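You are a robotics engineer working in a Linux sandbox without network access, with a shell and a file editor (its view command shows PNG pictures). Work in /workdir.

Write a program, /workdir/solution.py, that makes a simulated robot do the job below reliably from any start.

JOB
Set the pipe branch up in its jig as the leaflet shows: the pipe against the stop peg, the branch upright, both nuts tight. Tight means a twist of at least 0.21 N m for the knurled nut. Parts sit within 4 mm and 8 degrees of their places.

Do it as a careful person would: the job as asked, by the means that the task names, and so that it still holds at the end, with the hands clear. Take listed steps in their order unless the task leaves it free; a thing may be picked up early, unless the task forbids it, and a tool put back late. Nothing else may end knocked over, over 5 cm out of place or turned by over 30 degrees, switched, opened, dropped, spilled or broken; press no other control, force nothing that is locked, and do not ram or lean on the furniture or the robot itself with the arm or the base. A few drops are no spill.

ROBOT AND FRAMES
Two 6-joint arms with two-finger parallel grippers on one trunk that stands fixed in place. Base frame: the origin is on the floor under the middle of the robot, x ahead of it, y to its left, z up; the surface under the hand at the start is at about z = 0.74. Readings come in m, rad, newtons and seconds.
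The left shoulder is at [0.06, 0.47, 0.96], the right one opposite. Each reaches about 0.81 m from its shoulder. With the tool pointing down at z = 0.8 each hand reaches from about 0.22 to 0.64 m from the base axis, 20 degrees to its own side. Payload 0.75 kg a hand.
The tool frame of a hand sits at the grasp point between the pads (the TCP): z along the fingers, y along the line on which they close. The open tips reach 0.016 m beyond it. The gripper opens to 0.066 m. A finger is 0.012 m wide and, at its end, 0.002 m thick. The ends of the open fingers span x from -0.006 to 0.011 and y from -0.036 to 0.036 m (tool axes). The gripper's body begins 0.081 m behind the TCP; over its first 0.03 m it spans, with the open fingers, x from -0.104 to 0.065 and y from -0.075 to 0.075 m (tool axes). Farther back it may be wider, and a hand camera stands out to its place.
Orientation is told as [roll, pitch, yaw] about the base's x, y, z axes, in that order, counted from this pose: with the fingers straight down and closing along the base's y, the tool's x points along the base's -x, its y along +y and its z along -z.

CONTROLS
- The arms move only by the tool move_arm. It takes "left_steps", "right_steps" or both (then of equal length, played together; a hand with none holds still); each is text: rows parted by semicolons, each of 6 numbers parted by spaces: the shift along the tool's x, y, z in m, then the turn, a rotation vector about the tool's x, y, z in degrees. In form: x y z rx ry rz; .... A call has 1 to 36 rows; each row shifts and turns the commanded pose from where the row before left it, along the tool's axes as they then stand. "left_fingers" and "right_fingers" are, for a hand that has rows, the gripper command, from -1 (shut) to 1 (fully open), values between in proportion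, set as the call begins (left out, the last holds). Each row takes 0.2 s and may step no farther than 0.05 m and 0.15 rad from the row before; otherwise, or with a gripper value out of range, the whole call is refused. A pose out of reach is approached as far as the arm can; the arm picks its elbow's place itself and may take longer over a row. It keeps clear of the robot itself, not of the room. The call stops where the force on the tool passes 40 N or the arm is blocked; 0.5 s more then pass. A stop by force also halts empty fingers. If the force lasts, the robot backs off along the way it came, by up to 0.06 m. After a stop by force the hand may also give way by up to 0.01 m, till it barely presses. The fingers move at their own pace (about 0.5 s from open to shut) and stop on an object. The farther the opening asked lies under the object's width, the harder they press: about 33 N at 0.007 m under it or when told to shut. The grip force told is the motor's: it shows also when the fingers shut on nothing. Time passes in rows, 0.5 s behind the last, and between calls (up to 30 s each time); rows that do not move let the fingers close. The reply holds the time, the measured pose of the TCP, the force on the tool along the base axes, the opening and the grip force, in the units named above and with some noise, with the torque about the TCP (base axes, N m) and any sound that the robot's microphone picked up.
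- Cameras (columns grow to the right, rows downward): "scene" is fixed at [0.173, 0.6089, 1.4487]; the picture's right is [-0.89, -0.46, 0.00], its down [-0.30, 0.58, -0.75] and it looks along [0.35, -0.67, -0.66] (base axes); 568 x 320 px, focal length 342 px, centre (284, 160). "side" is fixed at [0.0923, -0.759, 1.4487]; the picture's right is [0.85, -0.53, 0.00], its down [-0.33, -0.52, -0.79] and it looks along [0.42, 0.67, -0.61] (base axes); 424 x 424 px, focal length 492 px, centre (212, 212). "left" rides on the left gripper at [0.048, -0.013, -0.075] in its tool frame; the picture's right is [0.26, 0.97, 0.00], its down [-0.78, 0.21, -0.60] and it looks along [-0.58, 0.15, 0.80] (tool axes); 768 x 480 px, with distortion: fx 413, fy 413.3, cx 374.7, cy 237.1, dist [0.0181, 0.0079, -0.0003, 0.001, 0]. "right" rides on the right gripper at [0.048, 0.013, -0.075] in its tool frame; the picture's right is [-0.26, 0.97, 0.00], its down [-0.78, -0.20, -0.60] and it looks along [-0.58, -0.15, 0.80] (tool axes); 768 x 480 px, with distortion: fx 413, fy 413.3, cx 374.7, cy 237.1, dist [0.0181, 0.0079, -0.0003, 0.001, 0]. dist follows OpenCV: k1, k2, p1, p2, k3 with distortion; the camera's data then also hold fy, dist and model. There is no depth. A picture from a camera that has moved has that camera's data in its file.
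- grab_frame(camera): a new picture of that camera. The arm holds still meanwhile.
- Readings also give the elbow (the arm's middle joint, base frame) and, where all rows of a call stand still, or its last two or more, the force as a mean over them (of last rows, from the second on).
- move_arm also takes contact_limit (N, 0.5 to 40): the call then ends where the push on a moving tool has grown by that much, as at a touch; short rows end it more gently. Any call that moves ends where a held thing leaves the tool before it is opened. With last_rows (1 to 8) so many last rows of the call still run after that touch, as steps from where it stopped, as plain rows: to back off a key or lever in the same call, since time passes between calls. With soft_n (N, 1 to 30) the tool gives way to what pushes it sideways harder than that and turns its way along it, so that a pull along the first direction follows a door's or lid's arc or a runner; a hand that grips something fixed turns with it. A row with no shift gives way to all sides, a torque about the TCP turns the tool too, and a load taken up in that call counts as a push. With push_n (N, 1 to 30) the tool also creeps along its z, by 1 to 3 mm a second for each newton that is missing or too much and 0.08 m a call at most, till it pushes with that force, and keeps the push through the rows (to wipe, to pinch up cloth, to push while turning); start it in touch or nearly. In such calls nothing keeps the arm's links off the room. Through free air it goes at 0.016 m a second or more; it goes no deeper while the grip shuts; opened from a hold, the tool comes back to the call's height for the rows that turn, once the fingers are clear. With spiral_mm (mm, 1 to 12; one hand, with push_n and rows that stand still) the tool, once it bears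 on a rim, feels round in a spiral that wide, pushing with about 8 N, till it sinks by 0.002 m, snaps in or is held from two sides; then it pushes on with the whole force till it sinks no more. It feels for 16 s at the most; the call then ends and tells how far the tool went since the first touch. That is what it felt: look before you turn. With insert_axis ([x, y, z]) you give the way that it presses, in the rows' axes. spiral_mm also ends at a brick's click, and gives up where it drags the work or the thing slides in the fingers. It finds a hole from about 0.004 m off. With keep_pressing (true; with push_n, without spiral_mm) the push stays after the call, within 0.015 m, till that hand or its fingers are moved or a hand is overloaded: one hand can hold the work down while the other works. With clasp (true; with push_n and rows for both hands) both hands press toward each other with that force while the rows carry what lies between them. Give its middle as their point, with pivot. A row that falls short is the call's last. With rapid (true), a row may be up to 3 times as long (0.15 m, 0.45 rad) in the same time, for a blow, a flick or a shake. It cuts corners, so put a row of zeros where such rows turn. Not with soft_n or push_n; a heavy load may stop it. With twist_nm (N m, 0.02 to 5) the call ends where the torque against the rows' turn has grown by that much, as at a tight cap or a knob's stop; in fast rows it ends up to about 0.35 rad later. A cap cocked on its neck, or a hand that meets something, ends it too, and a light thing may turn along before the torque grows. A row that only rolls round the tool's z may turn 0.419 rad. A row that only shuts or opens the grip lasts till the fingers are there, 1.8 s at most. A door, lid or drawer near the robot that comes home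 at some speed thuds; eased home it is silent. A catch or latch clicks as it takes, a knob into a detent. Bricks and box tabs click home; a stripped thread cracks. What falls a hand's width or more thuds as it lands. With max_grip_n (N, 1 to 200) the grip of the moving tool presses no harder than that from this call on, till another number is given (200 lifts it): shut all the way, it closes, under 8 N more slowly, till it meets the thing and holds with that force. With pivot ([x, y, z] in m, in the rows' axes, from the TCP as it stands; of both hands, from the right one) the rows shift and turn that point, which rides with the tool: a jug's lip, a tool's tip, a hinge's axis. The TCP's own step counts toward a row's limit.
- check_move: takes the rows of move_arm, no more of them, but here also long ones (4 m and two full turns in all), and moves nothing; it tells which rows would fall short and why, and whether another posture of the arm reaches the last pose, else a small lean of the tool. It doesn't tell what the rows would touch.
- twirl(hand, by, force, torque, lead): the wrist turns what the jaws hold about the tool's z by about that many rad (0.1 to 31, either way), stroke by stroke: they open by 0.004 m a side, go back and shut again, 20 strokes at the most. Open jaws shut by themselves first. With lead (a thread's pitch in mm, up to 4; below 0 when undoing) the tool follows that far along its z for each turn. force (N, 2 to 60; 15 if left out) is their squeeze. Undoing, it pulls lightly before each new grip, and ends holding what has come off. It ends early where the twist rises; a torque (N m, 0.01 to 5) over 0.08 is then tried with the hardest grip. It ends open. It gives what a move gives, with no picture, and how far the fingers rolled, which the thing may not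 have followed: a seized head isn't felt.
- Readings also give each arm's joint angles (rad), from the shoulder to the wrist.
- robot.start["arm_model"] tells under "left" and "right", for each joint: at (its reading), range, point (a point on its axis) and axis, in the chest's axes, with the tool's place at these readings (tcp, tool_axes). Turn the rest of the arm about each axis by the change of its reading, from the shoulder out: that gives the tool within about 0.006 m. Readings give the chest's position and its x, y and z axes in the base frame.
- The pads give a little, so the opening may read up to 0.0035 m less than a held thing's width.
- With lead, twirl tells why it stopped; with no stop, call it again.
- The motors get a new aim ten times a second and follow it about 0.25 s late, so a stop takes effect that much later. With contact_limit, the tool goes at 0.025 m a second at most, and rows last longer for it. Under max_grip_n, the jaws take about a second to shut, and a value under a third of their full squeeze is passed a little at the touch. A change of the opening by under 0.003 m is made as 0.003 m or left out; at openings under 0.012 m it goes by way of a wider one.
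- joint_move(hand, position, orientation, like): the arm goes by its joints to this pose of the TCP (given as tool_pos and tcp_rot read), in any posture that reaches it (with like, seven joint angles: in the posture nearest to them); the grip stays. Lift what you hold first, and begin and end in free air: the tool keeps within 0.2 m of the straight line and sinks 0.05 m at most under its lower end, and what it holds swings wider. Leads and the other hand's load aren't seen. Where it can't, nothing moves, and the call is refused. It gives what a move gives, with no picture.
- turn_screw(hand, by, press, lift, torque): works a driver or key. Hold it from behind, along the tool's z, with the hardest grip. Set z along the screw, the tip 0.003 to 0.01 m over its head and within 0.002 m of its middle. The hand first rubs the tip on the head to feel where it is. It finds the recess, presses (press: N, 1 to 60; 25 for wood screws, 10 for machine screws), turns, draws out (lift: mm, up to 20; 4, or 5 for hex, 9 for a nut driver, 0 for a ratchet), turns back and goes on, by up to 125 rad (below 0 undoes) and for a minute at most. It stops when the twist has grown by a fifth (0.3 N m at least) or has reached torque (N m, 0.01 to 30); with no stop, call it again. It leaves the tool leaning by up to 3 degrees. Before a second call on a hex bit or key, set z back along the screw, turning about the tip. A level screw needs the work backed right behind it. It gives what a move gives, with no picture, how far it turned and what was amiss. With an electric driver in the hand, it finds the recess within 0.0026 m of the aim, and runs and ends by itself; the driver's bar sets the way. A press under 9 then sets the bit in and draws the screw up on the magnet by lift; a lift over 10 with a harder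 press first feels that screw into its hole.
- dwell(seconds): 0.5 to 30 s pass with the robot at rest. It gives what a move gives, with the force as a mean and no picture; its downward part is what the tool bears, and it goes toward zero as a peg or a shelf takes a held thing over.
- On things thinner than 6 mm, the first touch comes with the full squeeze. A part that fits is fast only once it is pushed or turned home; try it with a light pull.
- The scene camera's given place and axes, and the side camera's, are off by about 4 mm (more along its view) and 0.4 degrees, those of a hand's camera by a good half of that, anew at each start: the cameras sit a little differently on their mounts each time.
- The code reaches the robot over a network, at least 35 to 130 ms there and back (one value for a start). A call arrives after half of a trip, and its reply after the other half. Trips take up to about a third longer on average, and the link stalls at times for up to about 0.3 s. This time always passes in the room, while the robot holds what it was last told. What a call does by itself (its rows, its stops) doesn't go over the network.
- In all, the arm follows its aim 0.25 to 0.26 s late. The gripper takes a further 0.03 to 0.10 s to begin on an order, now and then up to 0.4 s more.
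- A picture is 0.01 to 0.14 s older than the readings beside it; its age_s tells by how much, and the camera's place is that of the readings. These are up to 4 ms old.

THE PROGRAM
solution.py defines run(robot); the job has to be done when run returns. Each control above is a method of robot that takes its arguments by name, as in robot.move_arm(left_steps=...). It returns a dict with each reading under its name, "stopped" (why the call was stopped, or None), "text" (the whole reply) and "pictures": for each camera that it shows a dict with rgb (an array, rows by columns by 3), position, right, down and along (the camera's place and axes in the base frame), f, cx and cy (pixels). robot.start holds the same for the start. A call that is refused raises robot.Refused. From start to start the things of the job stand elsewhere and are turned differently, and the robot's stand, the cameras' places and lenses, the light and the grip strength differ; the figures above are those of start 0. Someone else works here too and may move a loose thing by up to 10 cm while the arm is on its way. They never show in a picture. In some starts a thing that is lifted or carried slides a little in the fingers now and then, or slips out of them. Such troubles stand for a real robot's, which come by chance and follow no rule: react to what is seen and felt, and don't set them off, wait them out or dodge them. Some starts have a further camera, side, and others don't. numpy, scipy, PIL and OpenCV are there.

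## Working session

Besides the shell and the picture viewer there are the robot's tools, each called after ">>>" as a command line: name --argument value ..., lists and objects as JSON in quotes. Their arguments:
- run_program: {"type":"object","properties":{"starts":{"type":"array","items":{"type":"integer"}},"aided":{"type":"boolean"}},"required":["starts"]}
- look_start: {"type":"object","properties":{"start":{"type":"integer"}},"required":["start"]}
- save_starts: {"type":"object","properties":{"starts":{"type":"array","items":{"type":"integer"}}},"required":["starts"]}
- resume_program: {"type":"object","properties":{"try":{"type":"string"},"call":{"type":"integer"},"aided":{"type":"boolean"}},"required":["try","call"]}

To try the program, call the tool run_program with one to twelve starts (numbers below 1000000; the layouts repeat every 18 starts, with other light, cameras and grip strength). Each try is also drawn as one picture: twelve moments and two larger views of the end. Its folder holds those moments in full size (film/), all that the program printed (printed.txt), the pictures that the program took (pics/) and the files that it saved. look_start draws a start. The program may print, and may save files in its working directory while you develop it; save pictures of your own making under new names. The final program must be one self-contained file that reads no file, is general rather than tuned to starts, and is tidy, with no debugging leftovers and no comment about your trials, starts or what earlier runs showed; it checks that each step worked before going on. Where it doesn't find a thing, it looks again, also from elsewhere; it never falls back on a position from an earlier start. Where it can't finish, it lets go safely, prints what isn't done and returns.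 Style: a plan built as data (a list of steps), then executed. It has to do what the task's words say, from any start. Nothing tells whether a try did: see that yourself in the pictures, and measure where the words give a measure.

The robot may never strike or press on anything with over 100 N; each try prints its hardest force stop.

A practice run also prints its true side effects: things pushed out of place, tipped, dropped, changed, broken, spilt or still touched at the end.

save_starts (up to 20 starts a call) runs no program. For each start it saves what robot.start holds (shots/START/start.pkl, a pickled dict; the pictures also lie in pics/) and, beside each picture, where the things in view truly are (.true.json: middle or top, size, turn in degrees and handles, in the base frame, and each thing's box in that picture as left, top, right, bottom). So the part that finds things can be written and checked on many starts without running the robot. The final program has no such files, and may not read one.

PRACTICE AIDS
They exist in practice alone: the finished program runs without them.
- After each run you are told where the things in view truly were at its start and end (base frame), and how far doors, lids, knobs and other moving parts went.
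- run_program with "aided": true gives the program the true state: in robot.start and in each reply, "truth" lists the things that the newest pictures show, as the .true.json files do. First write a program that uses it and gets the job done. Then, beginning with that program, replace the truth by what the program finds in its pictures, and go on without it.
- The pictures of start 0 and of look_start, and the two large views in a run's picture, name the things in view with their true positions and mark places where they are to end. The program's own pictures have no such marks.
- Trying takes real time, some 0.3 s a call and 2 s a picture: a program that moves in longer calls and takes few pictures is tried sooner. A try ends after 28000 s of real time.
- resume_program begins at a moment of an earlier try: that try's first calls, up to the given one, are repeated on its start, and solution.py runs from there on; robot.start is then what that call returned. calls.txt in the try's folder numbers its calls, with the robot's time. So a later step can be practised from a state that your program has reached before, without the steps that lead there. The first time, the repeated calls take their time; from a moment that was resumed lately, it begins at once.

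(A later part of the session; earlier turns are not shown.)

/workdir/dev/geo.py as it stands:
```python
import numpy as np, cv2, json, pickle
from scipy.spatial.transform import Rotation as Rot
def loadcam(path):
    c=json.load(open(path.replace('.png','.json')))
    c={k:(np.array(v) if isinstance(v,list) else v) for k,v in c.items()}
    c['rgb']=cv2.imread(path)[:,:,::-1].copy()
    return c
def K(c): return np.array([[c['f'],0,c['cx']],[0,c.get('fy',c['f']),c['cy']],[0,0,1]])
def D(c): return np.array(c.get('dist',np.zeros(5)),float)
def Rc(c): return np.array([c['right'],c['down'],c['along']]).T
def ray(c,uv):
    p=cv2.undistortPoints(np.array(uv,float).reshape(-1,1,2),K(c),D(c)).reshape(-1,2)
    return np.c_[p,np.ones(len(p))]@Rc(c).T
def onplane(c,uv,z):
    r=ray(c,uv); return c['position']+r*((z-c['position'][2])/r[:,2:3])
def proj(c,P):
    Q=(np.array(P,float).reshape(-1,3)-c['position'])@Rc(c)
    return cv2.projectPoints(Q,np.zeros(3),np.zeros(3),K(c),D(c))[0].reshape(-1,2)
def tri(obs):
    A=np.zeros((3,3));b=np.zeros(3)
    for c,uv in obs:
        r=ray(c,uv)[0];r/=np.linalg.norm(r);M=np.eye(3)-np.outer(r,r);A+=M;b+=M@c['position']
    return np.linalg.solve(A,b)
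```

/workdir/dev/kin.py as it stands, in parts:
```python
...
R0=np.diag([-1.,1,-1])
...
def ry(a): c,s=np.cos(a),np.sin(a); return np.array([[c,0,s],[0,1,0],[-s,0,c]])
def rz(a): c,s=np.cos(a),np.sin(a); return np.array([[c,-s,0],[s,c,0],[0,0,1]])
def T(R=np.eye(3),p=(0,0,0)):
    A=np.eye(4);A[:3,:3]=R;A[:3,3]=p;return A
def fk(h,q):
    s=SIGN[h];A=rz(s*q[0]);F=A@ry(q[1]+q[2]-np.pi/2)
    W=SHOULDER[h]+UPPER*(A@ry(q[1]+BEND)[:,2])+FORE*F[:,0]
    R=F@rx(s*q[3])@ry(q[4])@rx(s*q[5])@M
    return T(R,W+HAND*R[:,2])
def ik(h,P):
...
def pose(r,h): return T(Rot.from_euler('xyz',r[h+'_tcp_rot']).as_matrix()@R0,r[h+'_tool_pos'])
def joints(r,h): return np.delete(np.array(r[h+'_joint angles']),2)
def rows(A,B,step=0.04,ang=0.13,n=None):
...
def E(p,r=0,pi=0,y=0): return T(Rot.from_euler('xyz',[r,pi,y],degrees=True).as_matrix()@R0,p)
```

```bash
cd /workdir; python3 - <<'E'
import sys;sys.path.insert(0,'dev')
from kin import *
import pickle
np.set_printoptions(precision=1,suppress=True,linewidth=250,floatmode='fixed',sign=' ')
log=pickle.load(open('runs/005_start0/log.pkl','rb'))
h='right';q0=ik(h,log[0][1])
for i,j in enumerate((0,1,2,4)):
    L=log[2+41*i:42+41*i]
    print(j,np.array([(ik(h,P)-q0)[j] for _,P,r in L])*1000)
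    print(' ',np.array([(ik(h,pose(r,h))-q0)[j] for _,P,r in L])*1000)
    print(' ',np.array([(joints(r,h)-q0)[j] for _,P,r in L])*1000)
    print(' ',np.array([np.linalg.norm((pose(r,h)-pose(L[0][2],h))[:3,3]) for _,P,r in L])*1000)
    print(' ',np.array([np.linalg.norm((P-L[0][1])[:3,3]) for _,P,r in L])*1000)
E
```

```text
0 [  0.0   0.7   1.4   2.1   2.8   3.5   4.2   4.9   5.6   6.3   7.0   7.7   8.4   9.1   9.8  10.5  11.2  11.9  12.6  13.3  14.0  14.7  15.4  16.1  16.8  17.5  18.2  18.9  19.6  20.3  23.3  26.3  29.3  32.3  35.3  38.3  41.3  44.3  47.3  50.3]
  [-5.2 -2.6 -2.4 -0.1  0.1  0.3  0.6  2.3  2.5  2.7  2.8  5.7  5.8  6.6  6.8  8.0  7.0  7.1  7.2  9.1  9.8 10.8 10.9 11.2 13.0 13.0 15.3 15.3 16.8 16.8 19.4 23.0 24.1 26.8 32.1 37.0 40.3 42.7 43.1 48.0]
  [-5.2 -3.2 -1.2 -0.2 -0.2 -0.2 -0.2  1.8  1.8  3.8  3.8  5.8  5.8  6.8  6.8  6.8  6.8  6.8  6.8  8.8  8.8 10.8 10.8 10.8 11.8 11.8 15.8 15.8 15.8 17.8 18.8 22.8 24.8 25.8 31.8 36.8 39.8 41.8 43.8 46.8]
  [  0.0   1.2   1.3   2.9   3.1   3.1   3.2   4.0   4.1   4.3   4.3   5.2   5.3   5.7   5.8   6.4   7.0   6.9   7.0   8.1   8.1   8.7   8.8   9.0   9.9   9.9  11.5  11.5  12.0  12.0  13.5  15.3  16.6  18.1  21.0  23.6  25.1  27.2  27.7  30.6]
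  [  0.0   0.4   0.8   1.2   1.6   2.0   2.4   2.7   3.1   3.5   3.9   4.3   4.7   5.1   5.5   5.9   6.3   6.7   7.1   7.4   7.8   8.2   8.6   9.0   9.4   9.8  10.2  10.6  11.0  11.4  13.0  14.7  16.4  18.1  19.8  21.4  23.1  24.8  26.5  28.2]
1 [  0.0   0.7   1.4   2.1   2.8   3.5   4.2   4.9   5.6   6.3   7.0   7.7   8.4   9.1   9.8  10.5  11.2  11.9  12.6  13.3  14.0  14.7  15.4  16.1  16.8  17.5  18.2  18.9  19.6  20.3  23.3  26.3  29.3  32.3  35.3  38.3  41.3  44.3  47.3  50.3]
  [-6.5 -4.5 -2.7 -2.5 -2.5 -2.3  2.4  2.9  2.9  3.0  3.0  4.2  6.8  7.1  7.4  7.9  7.8  9.0  9.1 14.8 15.3 15.6 15.7 16.1 15.9 17.4 17.8 22.2 22.8 22.7 24.1 25.0 27.0 30.6 34.5 37.0 41.9 45.3 50.2 50.6]
  [-6.1 -4.1 -2.1 -2.1 -2.1 -2.1  0.9  0.9  0.9  2.9  2.9  4.9  7.9  7.9  7.9  7.9  7.9  7.9  7.9 13.9 14.9 14.9 14.9 14.9 14.9 16.9 18.9 23.9 23.9 23.9 23.9 25.9 27.9 30.9 35.9 35.9 41.9 46.9 49.9 49.9]
  [  0.0   1.0   1.8   2.0   2.2   2.4   4.3   4.4   4.4   4.5   4.7   6.3   7.3   7.4   7.4   7.6   7.8   7.7   7.8  10.0  10.0  10.0  10.1  10.2  10.4  11.6  11.7  12.4  12.5  12.6  12.9  14.5  15.7  17.7  20.8  21.6  24.3  26.6  28.6  28.9]
  [  0.0   0.4   0.8   1.2   1.6   2.0   2.3   2.7   3.1   3.5   3.9   4.3   4.7   5.1   5.5   5.9   6.3   6.7   7.0   7.4   7.8   8.2   8.6   9.0   9.4   9.8  10.2  10.6  11.0  11.4  13.0  14.7  16.4  18.1  19.7  21.4  23.1  24.8  26.5  28.1]
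2 [  0.0   0.7   1.4   2.1   2.8   3.5   4.2   4.9   5.6   6.3   7.0   7.7   8.4   9.1   9.8  10.5  11.2  11.9  12.6  13.3  14.0  14.7  15.4  16.1  16.8  17.5  18.2  18.9  19.6  20.3  23.3  26.3  29.3  32.3  35.3  38.3  41.3  44.3  47.3  50.3]
  [-36.9 -32.8 -32.0 -34.0 -34.4 -33.7 -33.4 -33.1 -32.8 -32.5 -24.4 -24.0 -24.2 -23.6 -23.0 -23.3 -24.9 -25.1 -22.9 -22.7 -22.8 -22.5 -22.0 -21.6 -17.9 -15.0 -15.6 -16.2 -16.0 -16.7 -15.8 -13.0 -12.3  -5.8  -3.6   1.5   9.7  10.4  17.1  20.5]
  [-37.9 -33.9 -32.9 -32.9 -32.9 -32.9 -32.9 -30.9 -30.9 -30.9 -23.9 -23.9 -23.9 -23.9 -23.9 -23.9 -23.9 -23.9 -23.9 -23.9 -21.9 -21.9 -21.9 -19.9 -16.9 -16.9 -16.9 -16.9 -16.9 -18.9 -18.9  -9.9  -9.9  -4.9  -2.9   2.1   9.1  11.1  16.1  21.1]
  [  0.0   1.1   1.7   1.6   1.3   1.3   1.3   1.3   1.4   1.4   3.9   3.9   3.8   4.1   3.9   3.8   3.6   3.6   3.6   3.6   3.6   3.7   3.7   4.1   4.6   5.4   5.3   5.1   5.2   5.1   5.1   7.0   7.0   8.8   9.2  10.6  12.9  12.9  15.1  16.9]
  [  0.0   0.3   0.6   0.9   1.2   1.5   1.8   2.2   2.5   2.8   3.1   3.4   3.7   4.0   4.3   4.6   4.9   5.2   5.5   5.8   6.2   6.5   6.8   7.1   7.4   7.7   8.0   8.3   8.6   8.9  10.2  11.6  12.9  14.2  15.5  16.8  18.1  19.5  20.8  22.1]
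4 [  0.0   0.7   1.4   2.1   2.8   3.5   4.2   4.9   5.6   6.3   7.0   7.7   8.4   9.1   9.8  10.5  11.2  11.9  12.6  13.3  14.0  14.7  15.4  16.1  16.8  17.5  18.2  18.9  19.6  20.3  23.3  26.3  29.3  32.3  35.3  38.3  41.3  44.3  47.3  50.3]
  [-5.7 -4.2 -3.5 -2.2 -2.2 -4.0 -3.8 -3.6 -3.6 -3.3 -3.1 -3.4 -2.7 -2.9 -0.0 -0.4 -0.1  0.1  9.4  7.6  8.3  8.7  8.7  8.9  7.4  7.6  7.8  7.6  8.0 11.5 20.6 21.6 21.9 26.2 25.5 41.6 40.0 34.6 36.8 49.8]
  [-3.2 -3.2 -3.2 -1.2 -1.2 -1.2 -1.2 -1.2 -1.2 -1.2 -1.2 -1.2 -1.2 -1.2 -1.2 -0.2 -0.2 -0.2  8.8  8.8  8.8 10.8 10.8 10.8 10.8 10.8 10.8 10.8 10.8 10.8 20.8 20.8 19.8 26.8 26.8 41.8 38.8 36.8 34.8 48.8]
  [  0.0   0.3   0.5   0.8   1.0   1.2   1.4   1.5   1.5   1.6   1.7   1.8   1.9   1.9   2.0   2.0   2.1   2.2   2.8   2.9   3.0   3.1   3.2   3.3   3.4   3.4   3.5   3.6   3.6   3.7   4.6   4.7   4.9   5.9   6.4   8.5   8.2   8.3   8.4  11.0]
  [  0.0   0.1   0.3   0.4   0.6   0.7   0.8   1.0   1.1   1.3   1.4   1.5   1.7   1.8   2.0   2.1   2.2   2.4   2.5   2.7   2.8   2.9   3.1   3.2   3.4   3.5   3.6   3.8   3.9   4.1   4.7   5.3   5.9   6.5   7.1   7.7   8.3   8.9   9.4  10.0]
```

```bash
cd /workdir; cat >> dev/kin.py <<'E'
LIM=np.array([[-3.054,3.054],[-1.815,1.2217],[0.035,3.1],[-3.054,3.054],[-1.83,2.199],[-3.054,3.054]])
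def okq(q,m=0.1): return q is not None and q[2]>0.5 and np.all(q>LIM[:,0]+m) and np.all(q<LIM[:,1]-m) and q[4]>0.25
def jrows(h,A,B,step=0.045,ang=0.14):
    qa,qb=ik(h,A),ik(h,B)
    for n in range(1,200):
        P=[fk(h,qa+(qb-qa)*k/n) for k in range(n+1)]
        if all(np.linalg.norm((a-b)[:3,3])<step and Rot.from_matrix(a[:3,:3].T@b[:3,:3]).magnitude()<ang for a,b in zip(P,P[1:])): break
    return P
E
cat > dev/e1.py <<'E'
import pickle
def run(robot):
    log=[]
    cmd={h:pose(robot.start,h) for h in('left','right')}
    def go(h,P,**k):
        path=jrows(h,cmd[h],P)
        for i in range(0,len(path)-1,36):
            seg=path[i:i+37]
            r=robot.move_arm(**{h+'_steps':'; '.join(rows(a,b,n=1) for a,b in zip(seg,seg[1:]))},**k)
        cmd[h]=P
        if r['stopped']: print('stopped',r['stopped'])
        return r
    def shot(h,r):
        g=robot.grab_frame(camera=h)
        log.append((h,cmd[h],{a:b for a,b in r.items() if a not in('pictures',)},g['pictures'][h],g.get('truth')))
    rng=np.random.default_rng(1)
    park={'left':E([0.25,0.45,1.05]),'right':E([0.25,-0.45,1.05])}
    for h in park: go(h,park[h])
    leg=[t for t in robot.start['truth']]
    for h in('right','left'):
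        n=0
        while n<16:
            tgt=np.array([rng.uniform(.44,.54),rng.uniform(-.15,.05)+(0.07 if h=='left' else 0),.76])
            R=Rot.from_euler('zyx',[0,0,0]).as_matrix()
            tilt=np.radians(rng.uniform(0,50));az=rng.uniform(-np.pi,np.pi);yaw=rng.uniform(-np.pi,np.pi)
            R=rz(az)@ry(tilt)@rz(-az)@rz(yaw)@R0
            d=rng.uniform(0.17,0.3)
            look=np.array([-0.35,0,0.937])
            P=T(R,tgt-R@(np.array([0.048,0,-0.075])+d*look))
            q=ik(h,P)
            if not okq(q) or abs(q[3])>1.4 or P[2,3]<0.90 or P[0,3]>0.6: continue
            c=np.array([[x,y,-0.081,1] for x in(-.11,.08) for y in(-.075,.075)])@P.T
            if c[:,2].min()<0.91 or c[:,0].max()>0.7: continue
            path=jrows(h,cmd[h],P)
            cs=np.concatenate([np.array([[x,y,-0.081,1] for x in(-.11,.08) for y in(-.075,.075)]+[[0,0,.016,1]])@A.T for A in path])
            if cs[:,2].min()<0.885 or cs[:,0].max()>0.7: continue
            r=go(h,P,**{h+'_fingers':[1,1,-1,-0.3][n%4]});shot(h,r);n+=1
        go(h,park[h])
    pickle.dump(log,open('log.pkl','wb'))
E
cat dev/kin.py dev/e1.py > solution.py
```

```text
(no output)
```

>>> run_program --starts '[0,2,3]' --aided true

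```text
start 0: the program ran to its end; ended at 117 s after 68 calls; force stops 0; side effects: none; picture: runs/006_start0/film.png
truly, at the start (base frame, m): vee block middle [0.588, -0.186, 0.757], turned 160.0 degrees; clamp strap middle [0.525, -0.308, 0.745], turned -27.0 degrees; vee block middle [0.603, -0.404, 0.757], turned 170.0 degrees; clamp strap middle [0.289, -0.27, 0.745], turned -141.0 degrees; drilled pipe middle [0.507, -0.358, 0.771], turned -85.0 degrees; stop peg middle [0.59, 0.288, 0.771], turned -12.0 degrees; branch saddle middle [0.39, -0.118, 0.755], turned -84.0 degrees; short branch pipe middle [0.623, 0.05, 0.77], turned -110.0 degrees; pipe flange middle [0.494, 0.18, 0.749], turned -118.0 degrees; knurled nut middle [0.41, 0.182, 0.748], turned -35.0 degrees; knurled nut middle [0.389, 0.272, 0.748], turned 98.0 degrees
truly, at the end (base frame, m): vee block middle [0.588, -0.186, 0.757], turned 160.0 degrees; clamp strap middle [0.525, -0.308, 0.745], turned -27.0 degrees; vee block middle [0.603, -0.404, 0.757], turned 170.0 degrees; clamp strap middle [0.289, -0.27, 0.745], turned -141.0 degrees; drilled pipe middle [0.507, -0.358, 0.771], turned -85.0 degrees; stop peg middle [0.59, 0.288, 0.771], turned -12.0 degrees; branch saddle middle [0.39, -0.118, 0.755], turned -84.0 degrees; short branch pipe middle [0.623, 0.05, 0.77], turned -110.0 degrees; pipe flange middle [0.494, 0.18, 0.749], turned -118.0 degrees; knurled nut middle [0.41, 0.182, 0.748], turned -35.0 degrees; knurled nut middle [0.389, 0.272, 0.748], turned 98.0 degrees; square tube leg middle [0.465, 0.44, 0.795], turned -90.0 degrees; short apron middle [0.52, 0.514, 0.769], turned 0.0 degrees; square tube leg middle [0.555, 0.44, 0.795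], turned -90.0 degrees; cross rib middle [0.52, 0.548, 0.769], turned 0.0 degrees; short apron middle [0.52, 0.582, 0.769], turned 0.0 degrees

start 2: the program ran to its end; ended at 119 s after 68 calls; force stops 0; side effects: none; picture: runs/006_start2/film.png
truly, at the start (base frame, m): vee block middle [0.392, -0.4, 0.757], turned 162.0 degrees; clamp strap middle [0.427, -0.316, 0.745], turned -91.0 degrees; vee block middle [0.566, -0.351, 0.757], turned 152.0 degrees; clamp strap middle [0.576, -0.238, 0.745], turned 92.0 degrees; drilled pipe middle [0.486, -0.325, 0.774], turned -90.0 degrees; stop peg middle [0.608, 0.263, 0.771], turned -173.0 degrees; branch saddle middle [0.409, 0.002, 0.755], turned -28.0 degrees; short branch pipe middle [0.678, 0.207, 0.77], turned 10.0 degrees; pipe flange middle [0.331, 0.214, 0.749], turned 2.0 degrees; knurled nut middle [0.552, 0.238, 0.748], turned 58.0 degrees; knurled nut middle [0.58, 0.338, 0.748], turned 41.0 degrees
truly, at the end (base frame, m): vee block middle [0.392, -0.4, 0.757], turned 162.0 degrees; clamp strap middle [0.427, -0.316, 0.745], turned -91.0 degrees; vee block middle [0.566, -0.351, 0.757], turned 152.0 degrees; clamp strap middle [0.576, -0.238, 0.745], turned 92.0 degrees; drilled pipe middle [0.486, -0.325, 0.774], turned -90.0 degrees; stop peg middle [0.608, 0.263, 0.771], turned -173.0 degrees; branch saddle middle [0.409, 0.002, 0.755], turned -28.0 degrees; short branch pipe middle [0.678, 0.207, 0.77], turned 10.0 degrees; pipe flange middle [0.331, 0.214, 0.749], turned 2.0 degrees; knurled nut middle [0.552, 0.238, 0.748], turned 58.0 degrees; knurled nut middle [0.58, 0.338, 0.748], turned 41.0 degrees; square tube leg middle [0.515, 0.49, 0.795],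 turned -90.0 degrees; scrap tray middle [0.531, -0.55, 0.754], turned -90.0 degrees; short apron middle [0.57, 0.564, 0.769], turned 0.0 degrees; square tube leg middle [0.605, 0.49, 0.795], turned -90.0 degrees; cross rib middle [0.57, 0.598, 0.769], turned 0.0 degrees

start 3: the program ran to its end; ended at 119 s after 68 calls; force stops 0; side effects: none; picture: runs/006_start3/film.png
truly, at the start (base frame, m): vee block middle [0.376, -0.185, 0.757], turned -84.0 degrees; clamp strap middle [0.345, -0.061, 0.745], turned -152.0 degrees; vee block middle [0.688, -0.276, 0.757], turned -105.0 degrees; clamp strap middle [0.549, -0.205, 0.745], turned -116.0 degrees; drilled pipe middle [0.486, -0.325, 0.774], turned -90.0 degrees; stop peg middle [0.589, 0.177, 0.771], turned 38.0 degrees; branch saddle middle [0.67, 0.157, 0.755], turned 113.0 degrees; short branch pipe middle [0.537, 0.222, 0.77], turned 113.0 degrees; pipe flange middle [0.394, 0.072, 0.749], turned -162.0 degrees; knurled nut middle [0.335, 0.191, 0.748], turned 147.0 degrees; knurled nut middle [0.546, 0.297, 0.748], turned 138.0 degrees
truly, at the end (base frame, m): vee block middle [0.376, -0.185, 0.757], turned -84.0 degrees; clamp strap middle [0.345, -0.061, 0.745], turned -152.0 degrees; vee block middle [0.688, -0.276, 0.757], turned -105.0 degrees; clamp strap middle [0.549, -0.205, 0.745], turned -116.0 degrees; drilled pipe middle [0.486, -0.325, 0.774], turned -90.0 degrees; stop peg middle [0.589, 0.177, 0.771], turned 38.0 degrees; branch saddle middle [0.67, 0.157, 0.755], turned 113.0 degrees; short branch pipe middle [0.537, 0.222, 0.77], turned 113.0 degrees; pipe flange middle [0.394, 0.072, 0.749], turned -162.0 degrees; knurled nut middle [0.335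, 0.191, 0.748], turned 147.0 degrees; knurled nut middle [0.546, 0.297, 0.748], turned 138.0 degrees; square tube leg middle [0.515, 0.49, 0.795], turned -90.0 degrees; scrap tray middle [0.531, -0.55, 0.754], turned -90.0 degrees; short apron middle [0.57, 0.564, 0.769], turned 0.0 degrees; square tube leg middle [0.605, 0.49, 0.795], turned -90.0 degrees; cross rib middle [0.57, 0.598, 0.769], turned 0.0 degrees
```

```bash
cd /workdir; cat > dev/mont.py <<'E'
import cv2,numpy as np
def mont(ims,cols,out,scale=0.5,gamma=0.7,labels=None):
    ims=[cv2.resize(i,None,fx=scale,fy=scale,interpolation=cv2.INTER_AREA if scale<1 else cv2.INTER_CUBIC) for i in ims]
    H=max(i.shape[0] for i in ims);W=max(i.shape[1] for i in ims)
    o=np.zeros((H*((len(ims)+cols-1)//cols),W*cols,3),np.uint8)
    for k,i in enumerate(ims):
        i=(255*(i/255.)**gamma).astype(np.uint8).copy()
        cv2.putText(i,str(labels[k] if labels else k),(3,14),0,0.5,(255,255,0),1)
        o[k//cols*H:k//cols*H+i.shape[0],k%cols*W:k%cols*W+i.shape[1]]=i
    cv2.imwrite(out,o[:,:,::-1])
E
python3 - <<'E'
import sys;sys.path.insert(0,'dev')
from mont import *
import pickle
log=pickle.load(open('runs/006_start2/log.pkl','rb'))
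mont([l[3]['rgb'] for l in log[:16]],4,'v/a.png')
E
```

```text
(no output)
```

View /workdir/v/a.png

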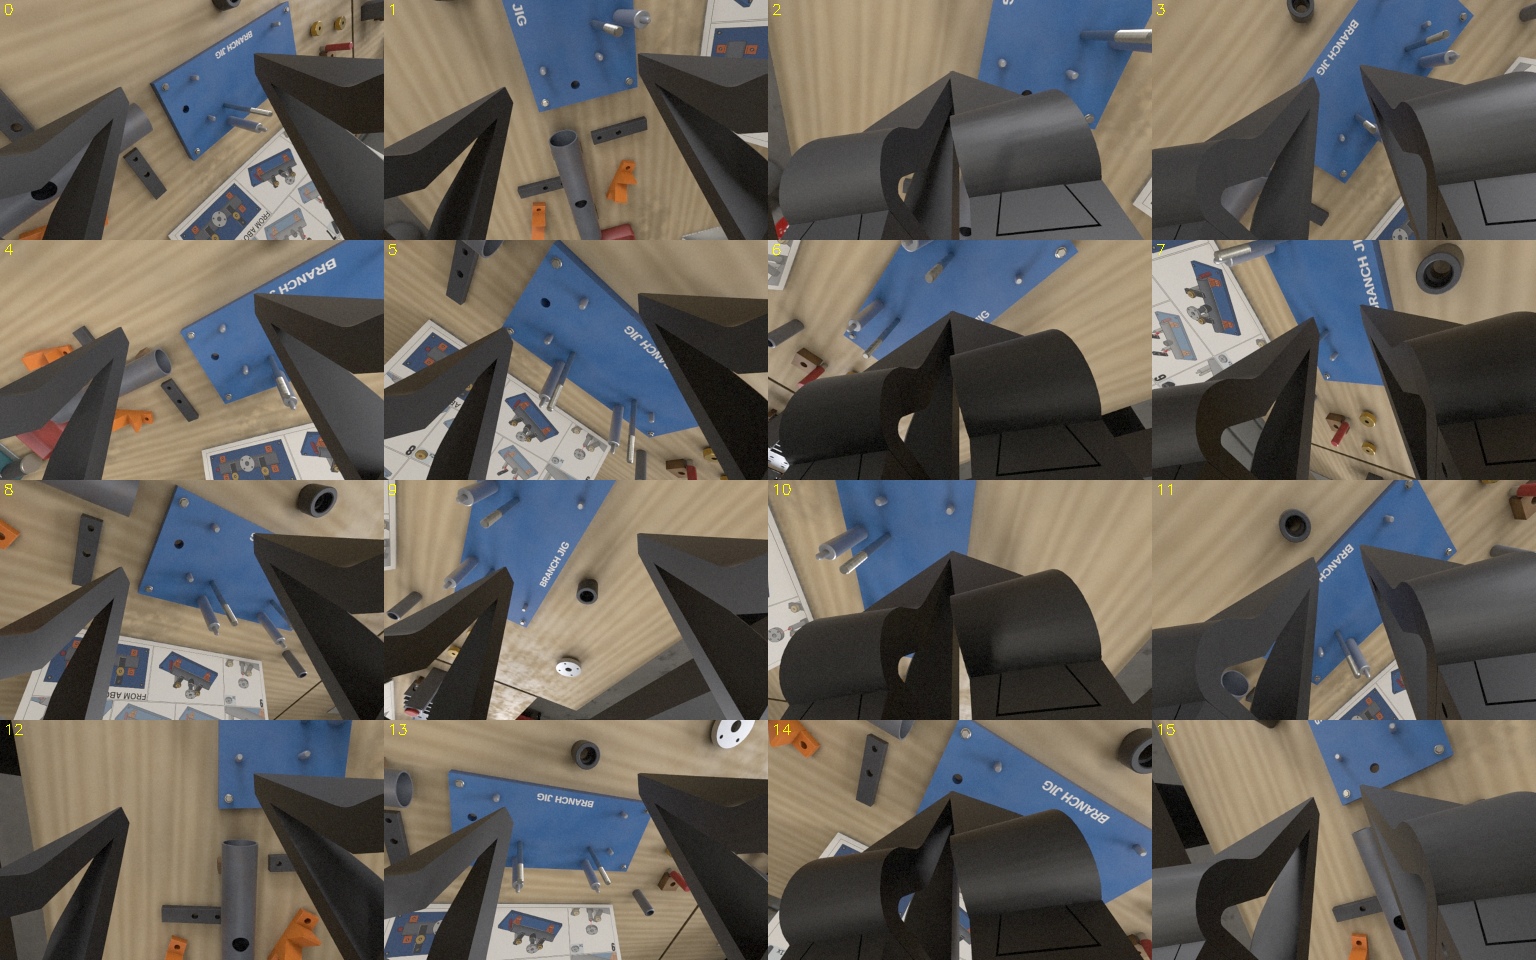

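```bash
cd /workdir; python3 - <<'E'
import sys;sys.path.insert(0,'dev')
from mont import *
import pickle
log=pickle.load(open('runs/006_start2/log.pkl','rb'))
mont([log[k][3]['rgb'][60:400,100:600] for k in (13,)],1,'v/a.png',scale=3)
mont([l[3]['rgb'] for l in log[16:]],4,'v/b.png')
E
```

```text
(no output)
```

View /workdir/v/a.png

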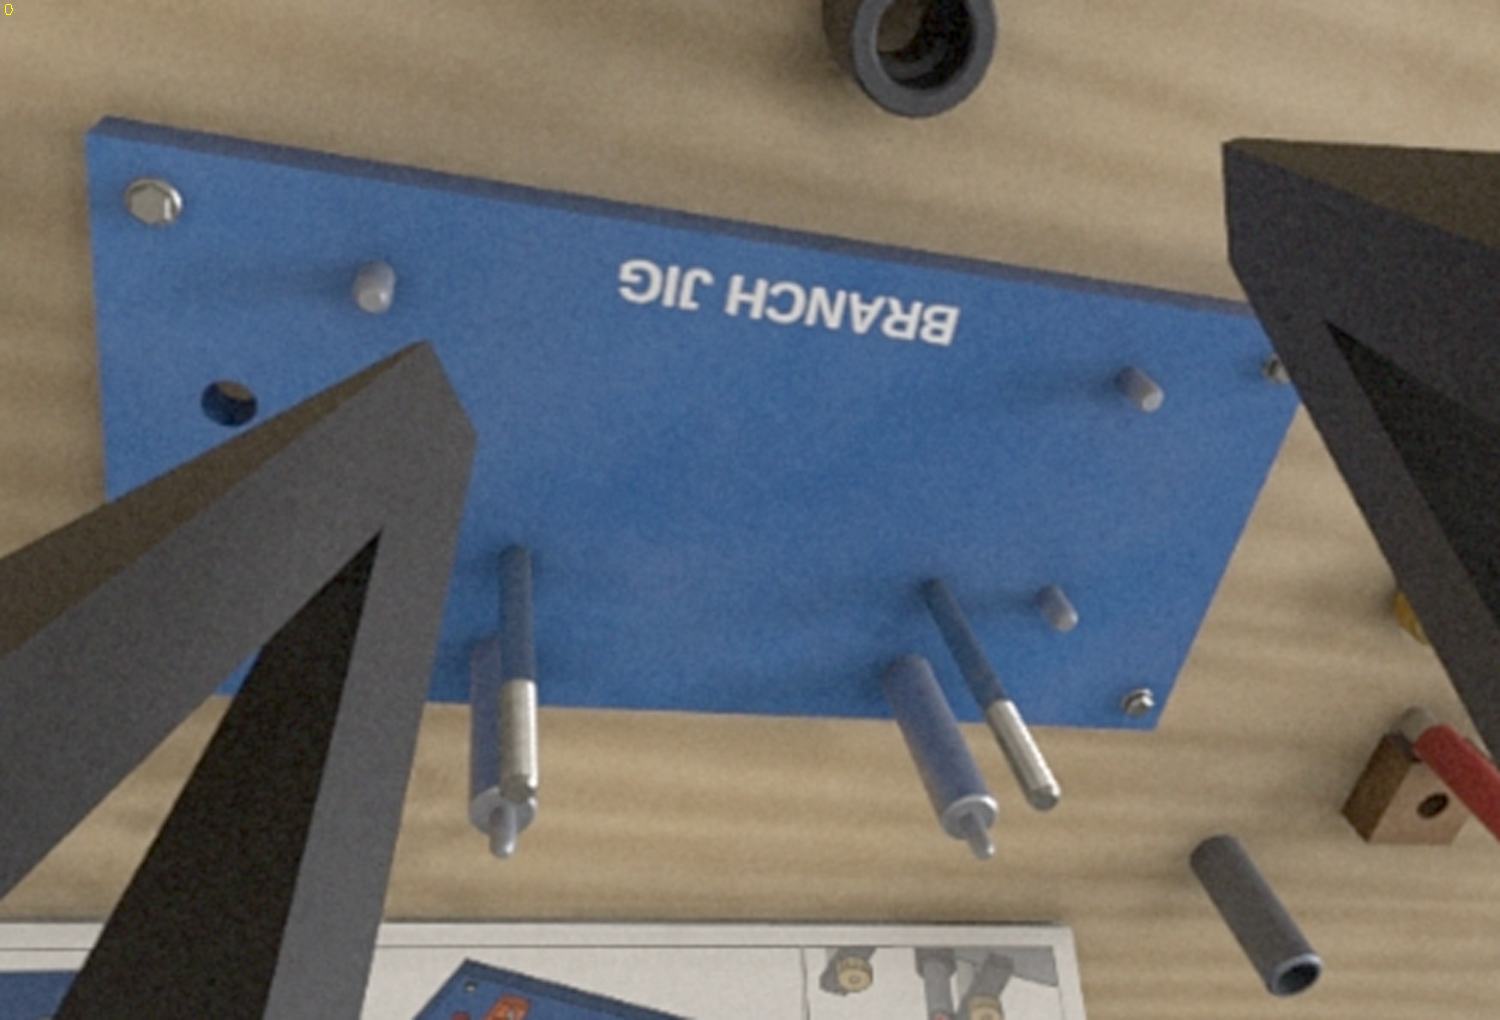

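View /workdir/v/b.png

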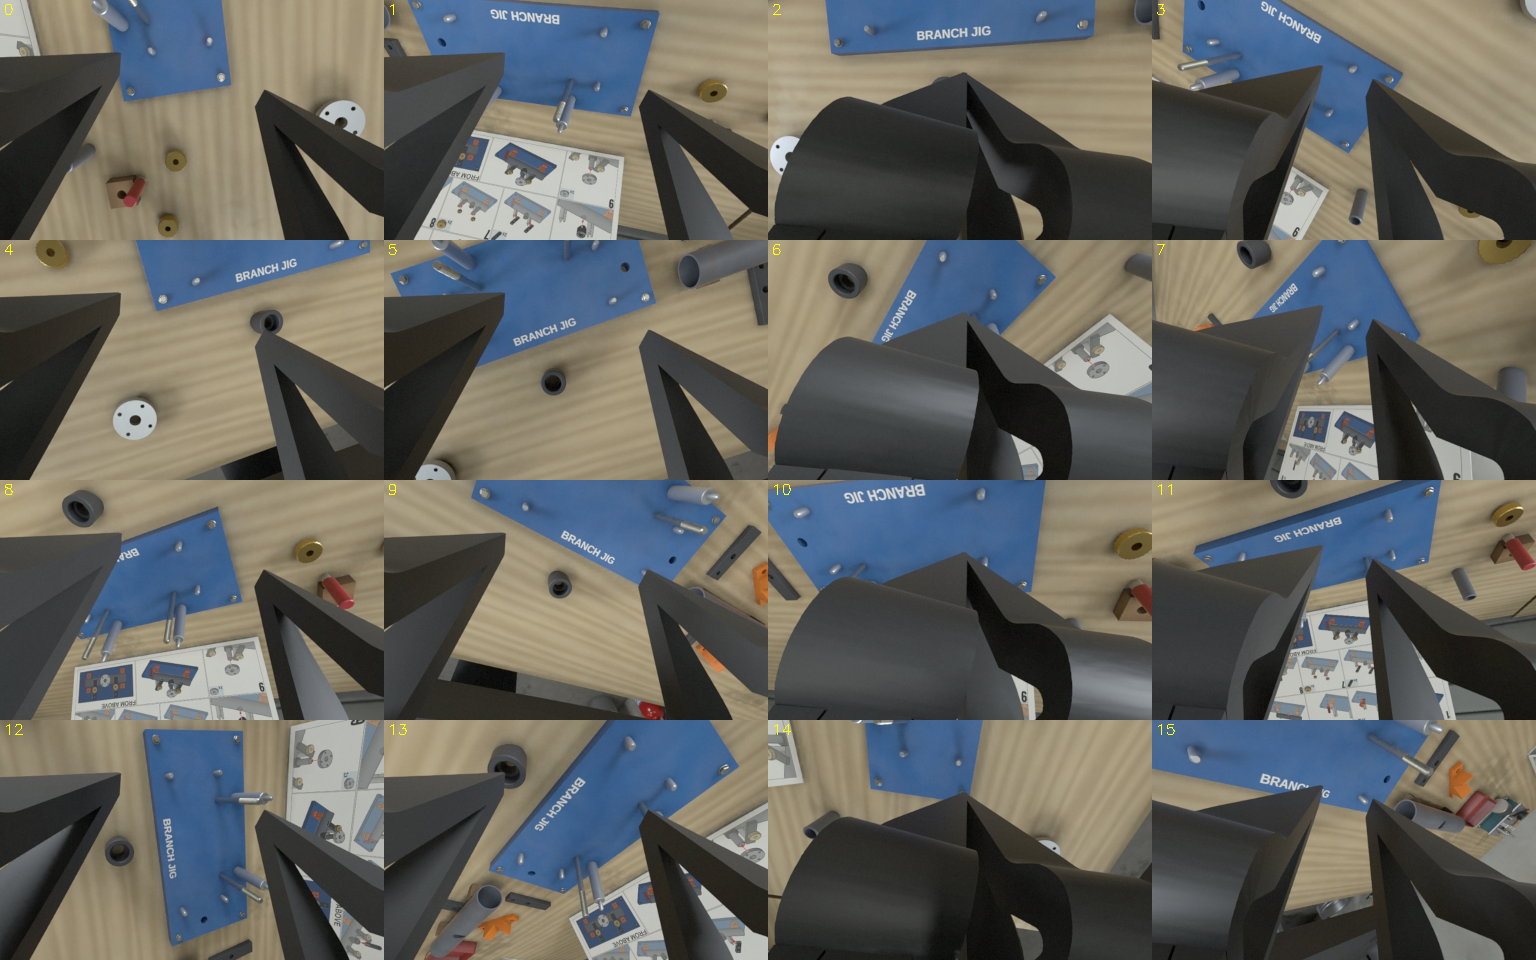

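```bash
cd /workdir; cat >> dev/mont.py <<'E'
def zoom(im,x0,y0,x1,y1,s,out=None,gamma=0.7,grid=20):
    c=cv2.resize(im[y0:y1,x0:x1],None,fx=s,fy=s,interpolation=cv2.INTER_CUBIC)
    c=(255*(c/255.)**gamma).astype(np.uint8).copy()
    if grid:
        for x in range((x0//grid+1)*grid,x1,grid):
            X=int((x-x0+.5)*s-.5);cv2.line(c,(X,0),(X,6),(255,255,0),1);cv2.putText(c,str(x),(X-12,18),0,0.35,(255,255,0),1)
        for y in range((y0//grid+1)*grid,y1,grid):
            Y=int((y-y0+.5)*s-.5);cv2.line(c,(0,Y),(6,Y),(255,255,0),1);cv2.putText(c,str(y),(8,Y+4),0,0.35,(255,255,0),1)
    if out: cv2.imwrite(out,c[:,:,::-1])
    return c
E
python3 - <<'E'
import sys;sys.path.insert(0,'dev')
from mont import *
import pickle
log=pickle.load(open('runs/006_start2/log.pkl','rb'))
zoom(log[28][3]['rgb'],270,0,570,470,3,'v/a.png')
E
```

```text
(no output)
```

View /workdir/v/a.png

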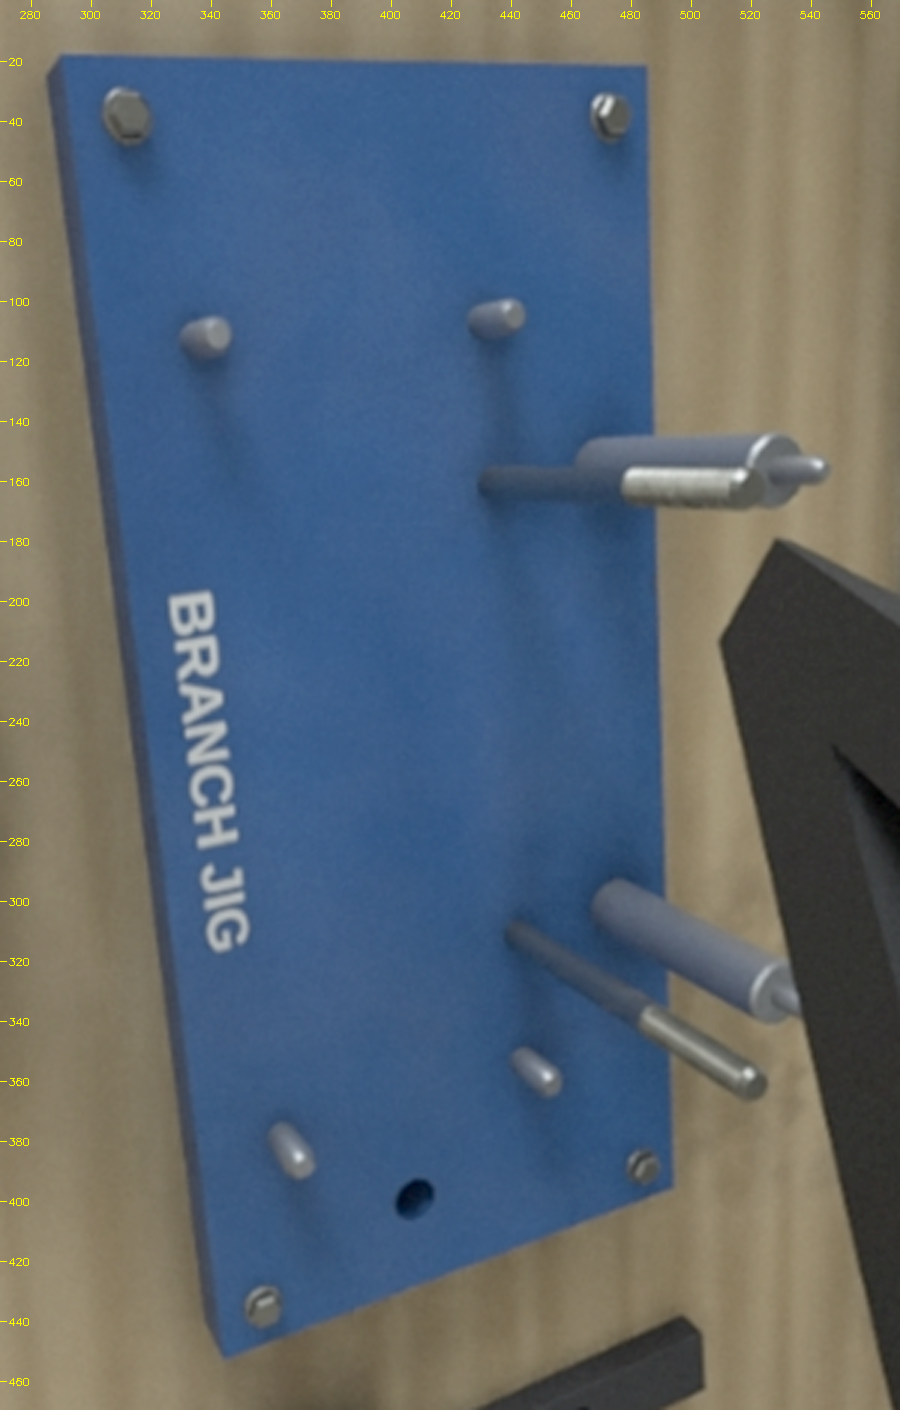

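```bash
cd /workdir; python3 - <<'E'
import sys;sys.path.insert(0,'dev')
from geo import *
from mont import *
from scipy.optimize import least_squares
np.set_printoptions(precision=4,suppress=True,linewidth=160)
log=pickle.load(open('runs/006_start2/log.pkl','rb'))
c=log[28][3]
f=lambda x,y:((x+.5)/3-.5+270,(y+.5)/3-.5)
cor=[f(61,55),f(646,67),f(673,1187),f(226,1359)]
print(onplane(c,cor,0.756))
def pnp(L,W):
    P=np.array([[-W/2,L/2,0],[W/2,L/2,0],[W/2,-L/2,0],[-W/2,-L/2,0]])
    ok,r,t=cv2.solvePnP(P,np.array(cor),K(c),D(c))
    return r,t,(cv2.projectPoints(P,r,t,K(c),D(c))[0].reshape(-1,2)-cor).ravel()
for W in (.14,.145,.15,.155,.16): print(W,np.abs(pnp(.32,W)[2]).max())
r,t,_=pnp(.32,.15);R=cv2.Rodrigues(r)[0]
c2=dict(c,position=(-R.T@t).ravel(),right=R[0],down=R[1],along=R[2])
print(c2['position'],c['position'],np.degrees(Rot.from_matrix(Rc(c2)@Rc(c).T).as_rotvec()))
def height(base,top):
    b=onplane(c2,f(*base),0)[0]
    return least_squares(lambda z:(proj(c2,[b[0],b[1],z[0]])[0]-f(*top)),[0.03]).x
for n,b,tp in [('bolt',(125,116),None),('bolt',(606,117),None),('bolt',(641,1165),None),('bolt',(262,1305),None),('hole',(415,1199),None),('pin',(200,340),(218,333)),('pin',(485,321),(513,314)),('pin',(283,1139),(302,1166)),('pin',(525,1062),(552,1085)),
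  ('stud',(491,482),(745,487)),('stud',(518,933),(753,1084)),('thread',(518,933),(653,1019)),('post',(598,462),(774,471)),('postpin',(598,462),(820,468)),('post',(615,905),(775,992)),('text',(168,594),None),('text',(250,950),None)]:
    print(n,onplane(c2,f(*b),0)[0],height(b,tp) if tp else '')
print(height((61,55),(47,76)))
E
```

```text
[[ 0.4623  0.1456  0.756 ]
 [ 0.6085  0.1473  0.756 ]
 [ 0.6146 -0.1696  0.756 ]
 [ 0.4677 -0.172   0.756 ]]
0.14 3.4888836774912306
0.145 1.5287483659691645
0.15 0.8549449752607075
0.155 3.185193084698483
0.16 5.586203223819723
[-0.1468  0.082   0.2792] [0.3953 0.0712 1.0321] [ 0.6496 -0.5638 -0.7085]
bolt [-0.0627  0.1484  0.    ] 
bolt [0.0622 0.1487 0.    ] 
bolt [ 0.0625 -0.1489  0.    ] 
bolt [-0.0628 -0.148   0.    ] 
hole [-0.0148 -0.1331  0.    ] 
pin [-0.0512  0.1017  0.    ] [0.0127]
pin [0.024  0.1018 0.    ] [0.0129]
pin [-0.0518 -0.1018  0.    ] [0.0136]
pin [ 0.0235 -0.1023  0.    ] [0.014]
stud [0.0232 0.0623 0.    ] [0.0915]
stud [ 0.0237 -0.0626  0.    ] [0.0922]
thread [ 0.0237 -0.0626  0.    ] [0.0589]
post [0.0564 0.0641 0.    ] [0.0637]
postpin [0.0564 0.0641 0.    ] [0.0768]
post [ 0.0567 -0.0622  0.    ] [0.0636]
text [-0.0657  0.0456  0.    ] 
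text [-0.0552 -0.047   0.    ] 
[-0.0149]
```

```bash
cd /workdir; cat > dev/e1.py <<'E'
import pickle
def run(robot):
    log=[]
    cmd={h:pose(robot.start,h) for h in('left','right')}
    def go(h,P,line=False,**k):
        path=jrows(h,cmd[h],P)
        for i in range(0,len(path)-1,36):
            seg=path[i:i+37]
            r=robot.move_arm(**{h+'_steps':'; '.join(rows(a,b,n=1) for a,b in zip(seg,seg[1:]))},**k)
        cmd[h]=P
        if r['stopped']: print('stopped',r['stopped'])
        return r
    def shot(h,r,name):
        g=robot.grab_frame(camera=h)
        log.append((h,cmd[h],{a:b for a,b in r.items() if a not in('pictures',)},g['pictures'][h],g.get('truth'),name))
    rng=np.random.default_rng(1)
    park={'left':E([0.3,0.35,1.0]),'right':E([0.3,-0.35,1.0])}
    for h in park: go(h,park[h])
    things=robot.start['truth']
    corners=np.array([[x,y,-0.081,1] for x in(-.11,0,.08) for y in(-.075,0,.075)]+[[0,y,z,1] for y in (-.036,.036) for z in (.016,-.01)]+[[0,y,-.04,1] for y in (-.06,.06)])
    def floor(p):
        z=np.full(len(p),0.765)
        for t in things:
            d=np.linalg.norm(p[:,:2]-t['centre'][:2],axis=1)
            z=np.where(d<max(t['size'][:2])/2+0.03,np.maximum(z,t['foot_top_z'][1]+0.025),z)
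        z=np.where((abs(p[:,1])<0.2)&(p[:,0]>0.42),np.maximum(z,0.79),z)
        z=np.where((abs(p[:,1])<0.12)&(p[:,0]>0.5),0.88,z)
        z=np.where((p[:,0]>0.71)|(p[:,1]>0.42),1.2,z)
        return z
    done=set()
    for t in things:
        if t['name'] in done or t['name'] not in ('vee block','clamp strap','drilled pipe','stop peg','branch saddle','short branch pipe','pipe flange','knurled nut'): continue
        done.add(t['name'])
        h='left' if t['centre'][1]>0 else 'right'
        for view in (5,35,55,72,72):
          for it in range(3000):
            az=rng.uniform(-np.pi,np.pi)
            row=rng.uniform(20,40)
            R=rz(az)@ry(-np.radians(view-row))@R0
            d=rng.uniform(0.11,0.13)+it*0.00003+(0.06 if t['name']=='drilled pipe' else 0)
            look=np.array([-np.sin(np.radians(row)),0.1 if h=='left' else -0.1,np.cos(np.radians(row))])
            P=T(R,t['centre']-R@(np.array([0.048,-0.013 if h=='left' else .013,-0.075])+d*look))
            U=P.copy();U[2,3]=0.96
            q=ik(h,P)
            if not okq(q) or not okq(ik(h,U)) or abs(q[3])>1.4: continue
            c=corners@P.T
            if (c[:,2]<floor(c)).any(): continue
            cs=np.concatenate([corners@A.T for A in jrows(h,cmd[h],U)+jrows(h,U,P)])
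            if (cs[:,2]<floor(cs)).any(): continue
            go(h,U);r=go(h,P);shot(h,r,t['name']);go(h,U)
            break
        go(h,park[h])
    pickle.dump(log,open('log.pkl','wb'))
E
cat dev/kin.py dev/e1.py > solution.py
```

```text
(no output)
```

>>> run_program --starts '[2,8,12]' --aided true

```text
start 2: the program ran to its end; ended at 188 s after 70 calls; force stops 0; side effects: none; picture: runs/007_start2/film.png
truly, at the start (base frame, m): vee block middle [0.392, -0.4, 0.757], turned 162.0 degrees; clamp strap middle [0.427, -0.316, 0.745], turned -91.0 degrees; vee block middle [0.566, -0.351, 0.757], turned 152.0 degrees; clamp strap middle [0.576, -0.238, 0.745], turned 92.0 degrees; drilled pipe middle [0.486, -0.325, 0.774], turned -90.0 degrees; stop peg middle [0.608, 0.263, 0.771], turned -173.0 degrees; branch saddle middle [0.409, 0.002, 0.755], turned -28.0 degrees; short branch pipe middle [0.678, 0.207, 0.77], turned 10.0 degrees; pipe flange middle [0.331, 0.214, 0.749], turned 2.0 degrees; knurled nut middle [0.552, 0.238, 0.748], turned 58.0 degrees; knurled nut middle [0.58, 0.338, 0.748], turned 41.0 degrees
truly, at the end (base frame, m): vee block middle [0.392, -0.4, 0.757], turned 162.0 degrees; clamp strap middle [0.427, -0.316, 0.745], turned -91.0 degrees; vee block middle [0.566, -0.351, 0.757], turned 152.0 degrees; clamp strap middle [0.576, -0.238, 0.745], turned 92.0 degrees; drilled pipe middle [0.486, -0.325, 0.774], turned -90.0 degrees; stop peg middle [0.608, 0.263, 0.771], turned -173.0 degrees; branch saddle middle [0.409, 0.002, 0.755], turned -28.0 degrees; short branch pipe middle [0.678, 0.207, 0.77], turned 10.0 degrees; pipe flange middle [0.331, 0.214, 0.749], turned 2.0 degrees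; knurled nut middle [0.552, 0.238, 0.748], turned 58.0 degrees; knurled nut middle [0.58, 0.338, 0.748], turned 41.0 degrees; square tube leg middle [0.515, 0.49, 0.795], turned -90.0 degrees; square tube leg middle [0.605, 0.49, 0.795], turned -90.0 degrees; scrap tray middle [0.531, -0.55, 0.754], turned -90.0 degrees; short apron middle [0.57, 0.564, 0.769], turned 0.0 degrees; cross rib middle [0.57, 0.598, 0.769], turned 0.0 degrees

start 8: the program ran to its end; ended at 192 s after 54 calls; force stops 0; side effects: none; picture: runs/007_start8/film.png
truly, at the start (base frame, m): vee block middle [0.682, -0.307, 0.757], turned -173.0 degrees; clamp strap middle [0.341, -0.168, 0.745], turned -88.0 degrees; vee block middle [0.348, -0.049, 0.757], turned 145.0 degrees; clamp strap middle [0.755, -0.335, 0.745], turned -5.0 degrees; drilled pipe middle [0.495, -0.364, 0.764], turned 19.0 degrees; stop peg middle [0.546, 0.215, 0.771], turned -43.0 degrees; branch saddle middle [0.397, 0.226, 0.755], turned -29.0 degrees; short branch pipe middle [0.505, 0.281, 0.77], turned 56.0 degrees; pipe flange middle [0.575, 0.373, 0.749], turned 116.0 degrees; knurled nut middle [0.327, 0.066, 0.748], turned -97.0 degrees; knurled nut middle [0.49, 0.36, 0.748], turned 43.0 degrees
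truly, at the end (base frame, m): vee block middle [0.686, -0.228, 0.757], turned -174.0 degrees; clamp strap middle [0.341, -0.168, 0.745], turned -88.0 degrees; vee block middle [0.348, -0.049, 0.757], turned 145.0 degrees; clamp strap middle [0.755, -0.335, 0.745], turned -5.0 degrees; drilled pipe middle [0.495, -0.364, 0.764], turned 19.0 degrees; stop peg middle [0.546, 0.215, 0.771], turned -43.0 degrees; branch saddle middle [0.397, 0.226, 0.755], turned -29.0 degrees; short branch pipe middle [0.505, 0.281, 0.77], turned 56.0 degrees; pipe flange middle [0.575, 0.373, 0.749], turned 116.0 degrees; knurled nut middle [0.327, 0.066, 0.748], turned -97.0 degrees; knurled nut middle [0.49, 0.36, 0.748], turned 43.0 degrees; square tube leg middle [0.515, 0.49, 0.795], turned -90.0 degrees; square tube leg middle [0.605, 0.49, 0.795], turned -90.0 degrees; short apron middle [0.57, 0.564, 0.769], turned 0.0 degrees; scrap tray middle [0.531, -0.55, 0.754], turned -90.0 degrees; cross rib middle [0.57, 0.598, 0.769], turned 0.0 degrees

start 12: the program ran to its end; ended at 209 s after 70 calls; force stops 0; side effects: none; picture: runs/007_start12/film.png
truly, at the start (base frame, m): vee block middle [0.311, -0.097, 0.757], turned 140.0 degrees; clamp strap middle [0.281, -0.233, 0.745], turned 179.0 degrees; vee block middle [0.692, -0.461, 0.757], turned 95.0 degrees; clamp strap middle [0.574, -0.384, 0.745], turned -110.0 degrees; drilled pipe middle [0.529, -0.316, 0.763], turned 176.0 degrees; stop peg middle [0.479, 0.249, 0.771], turned 95.0 degrees; branch saddle middle [0.705, 0.272, 0.755], turned 18.0 degrees; short branch pipe middle [0.527, 0.203, 0.77], turned -25.0 degrees; pipe flange middle [0.468, 0.317, 0.749], turned 35.0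 degrees; knurled nut middle [0.362, 0.162, 0.748], turned 105.0 degrees; knurled nut middle [0.382, 0.269, 0.748], turned 178.0 degrees
truly, at the end (base frame, m): vee block middle [0.311, -0.097, 0.757], turned 140.0 degrees; clamp strap middle [0.281, -0.233, 0.745], turned 179.0 degrees; vee block middle [0.692, -0.461, 0.757], turned 95.0 degrees; clamp strap middle [0.574, -0.384, 0.745], turned -110.0 degrees; drilled pipe middle [0.529, -0.316, 0.763], turned 176.0 degrees; stop peg middle [0.479, 0.249, 0.771], turned 95.0 degrees; branch saddle middle [0.705, 0.272, 0.755], turned 18.0 degrees; short branch pipe middle [0.527, 0.203, 0.77], turned -25.0 degrees; pipe flange middle [0.468, 0.317, 0.749], turned 35.0 degrees; knurled nut middle [0.362, 0.162, 0.748], turned 105.0 degrees; knurled nut middle [0.382, 0.269, 0.748], turned 178.0 degrees; square tube leg middle [0.465, 0.49, 0.795], turned -90.0 degrees; scrap tray middle [0.481, -0.55, 0.754], turned -90.0 degrees; square tube leg middle [0.555, 0.49, 0.795], turned -90.0 degrees; short apron middle [0.52, 0.564, 0.769], turned 0.0 degrees; cross rib middle [0.52, 0.598, 0.769], turned 0.0 degrees
```

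```bash
cd /workdir; python3 - <<'E'
import sys;sys.path.insert(0,'dev')
from mont import *
import pickle
log=pickle.load(open('runs/007_start2/log.pkl','rb'))
print([l[5] for l in log])
mont([l[3]['rgb'][:400,160:600] for l in log],8,'v/a.png',scale=0.5)
E
```

```text
['vee block', 'vee block', 'vee block', 'vee block', 'vee block', 'clamp strap', 'clamp strap', 'clamp strap', 'clamp strap', 'clamp strap', 'drilled pipe', 'drilled pipe', 'drilled pipe', 'drilled pipe', 'drilled pipe']
```

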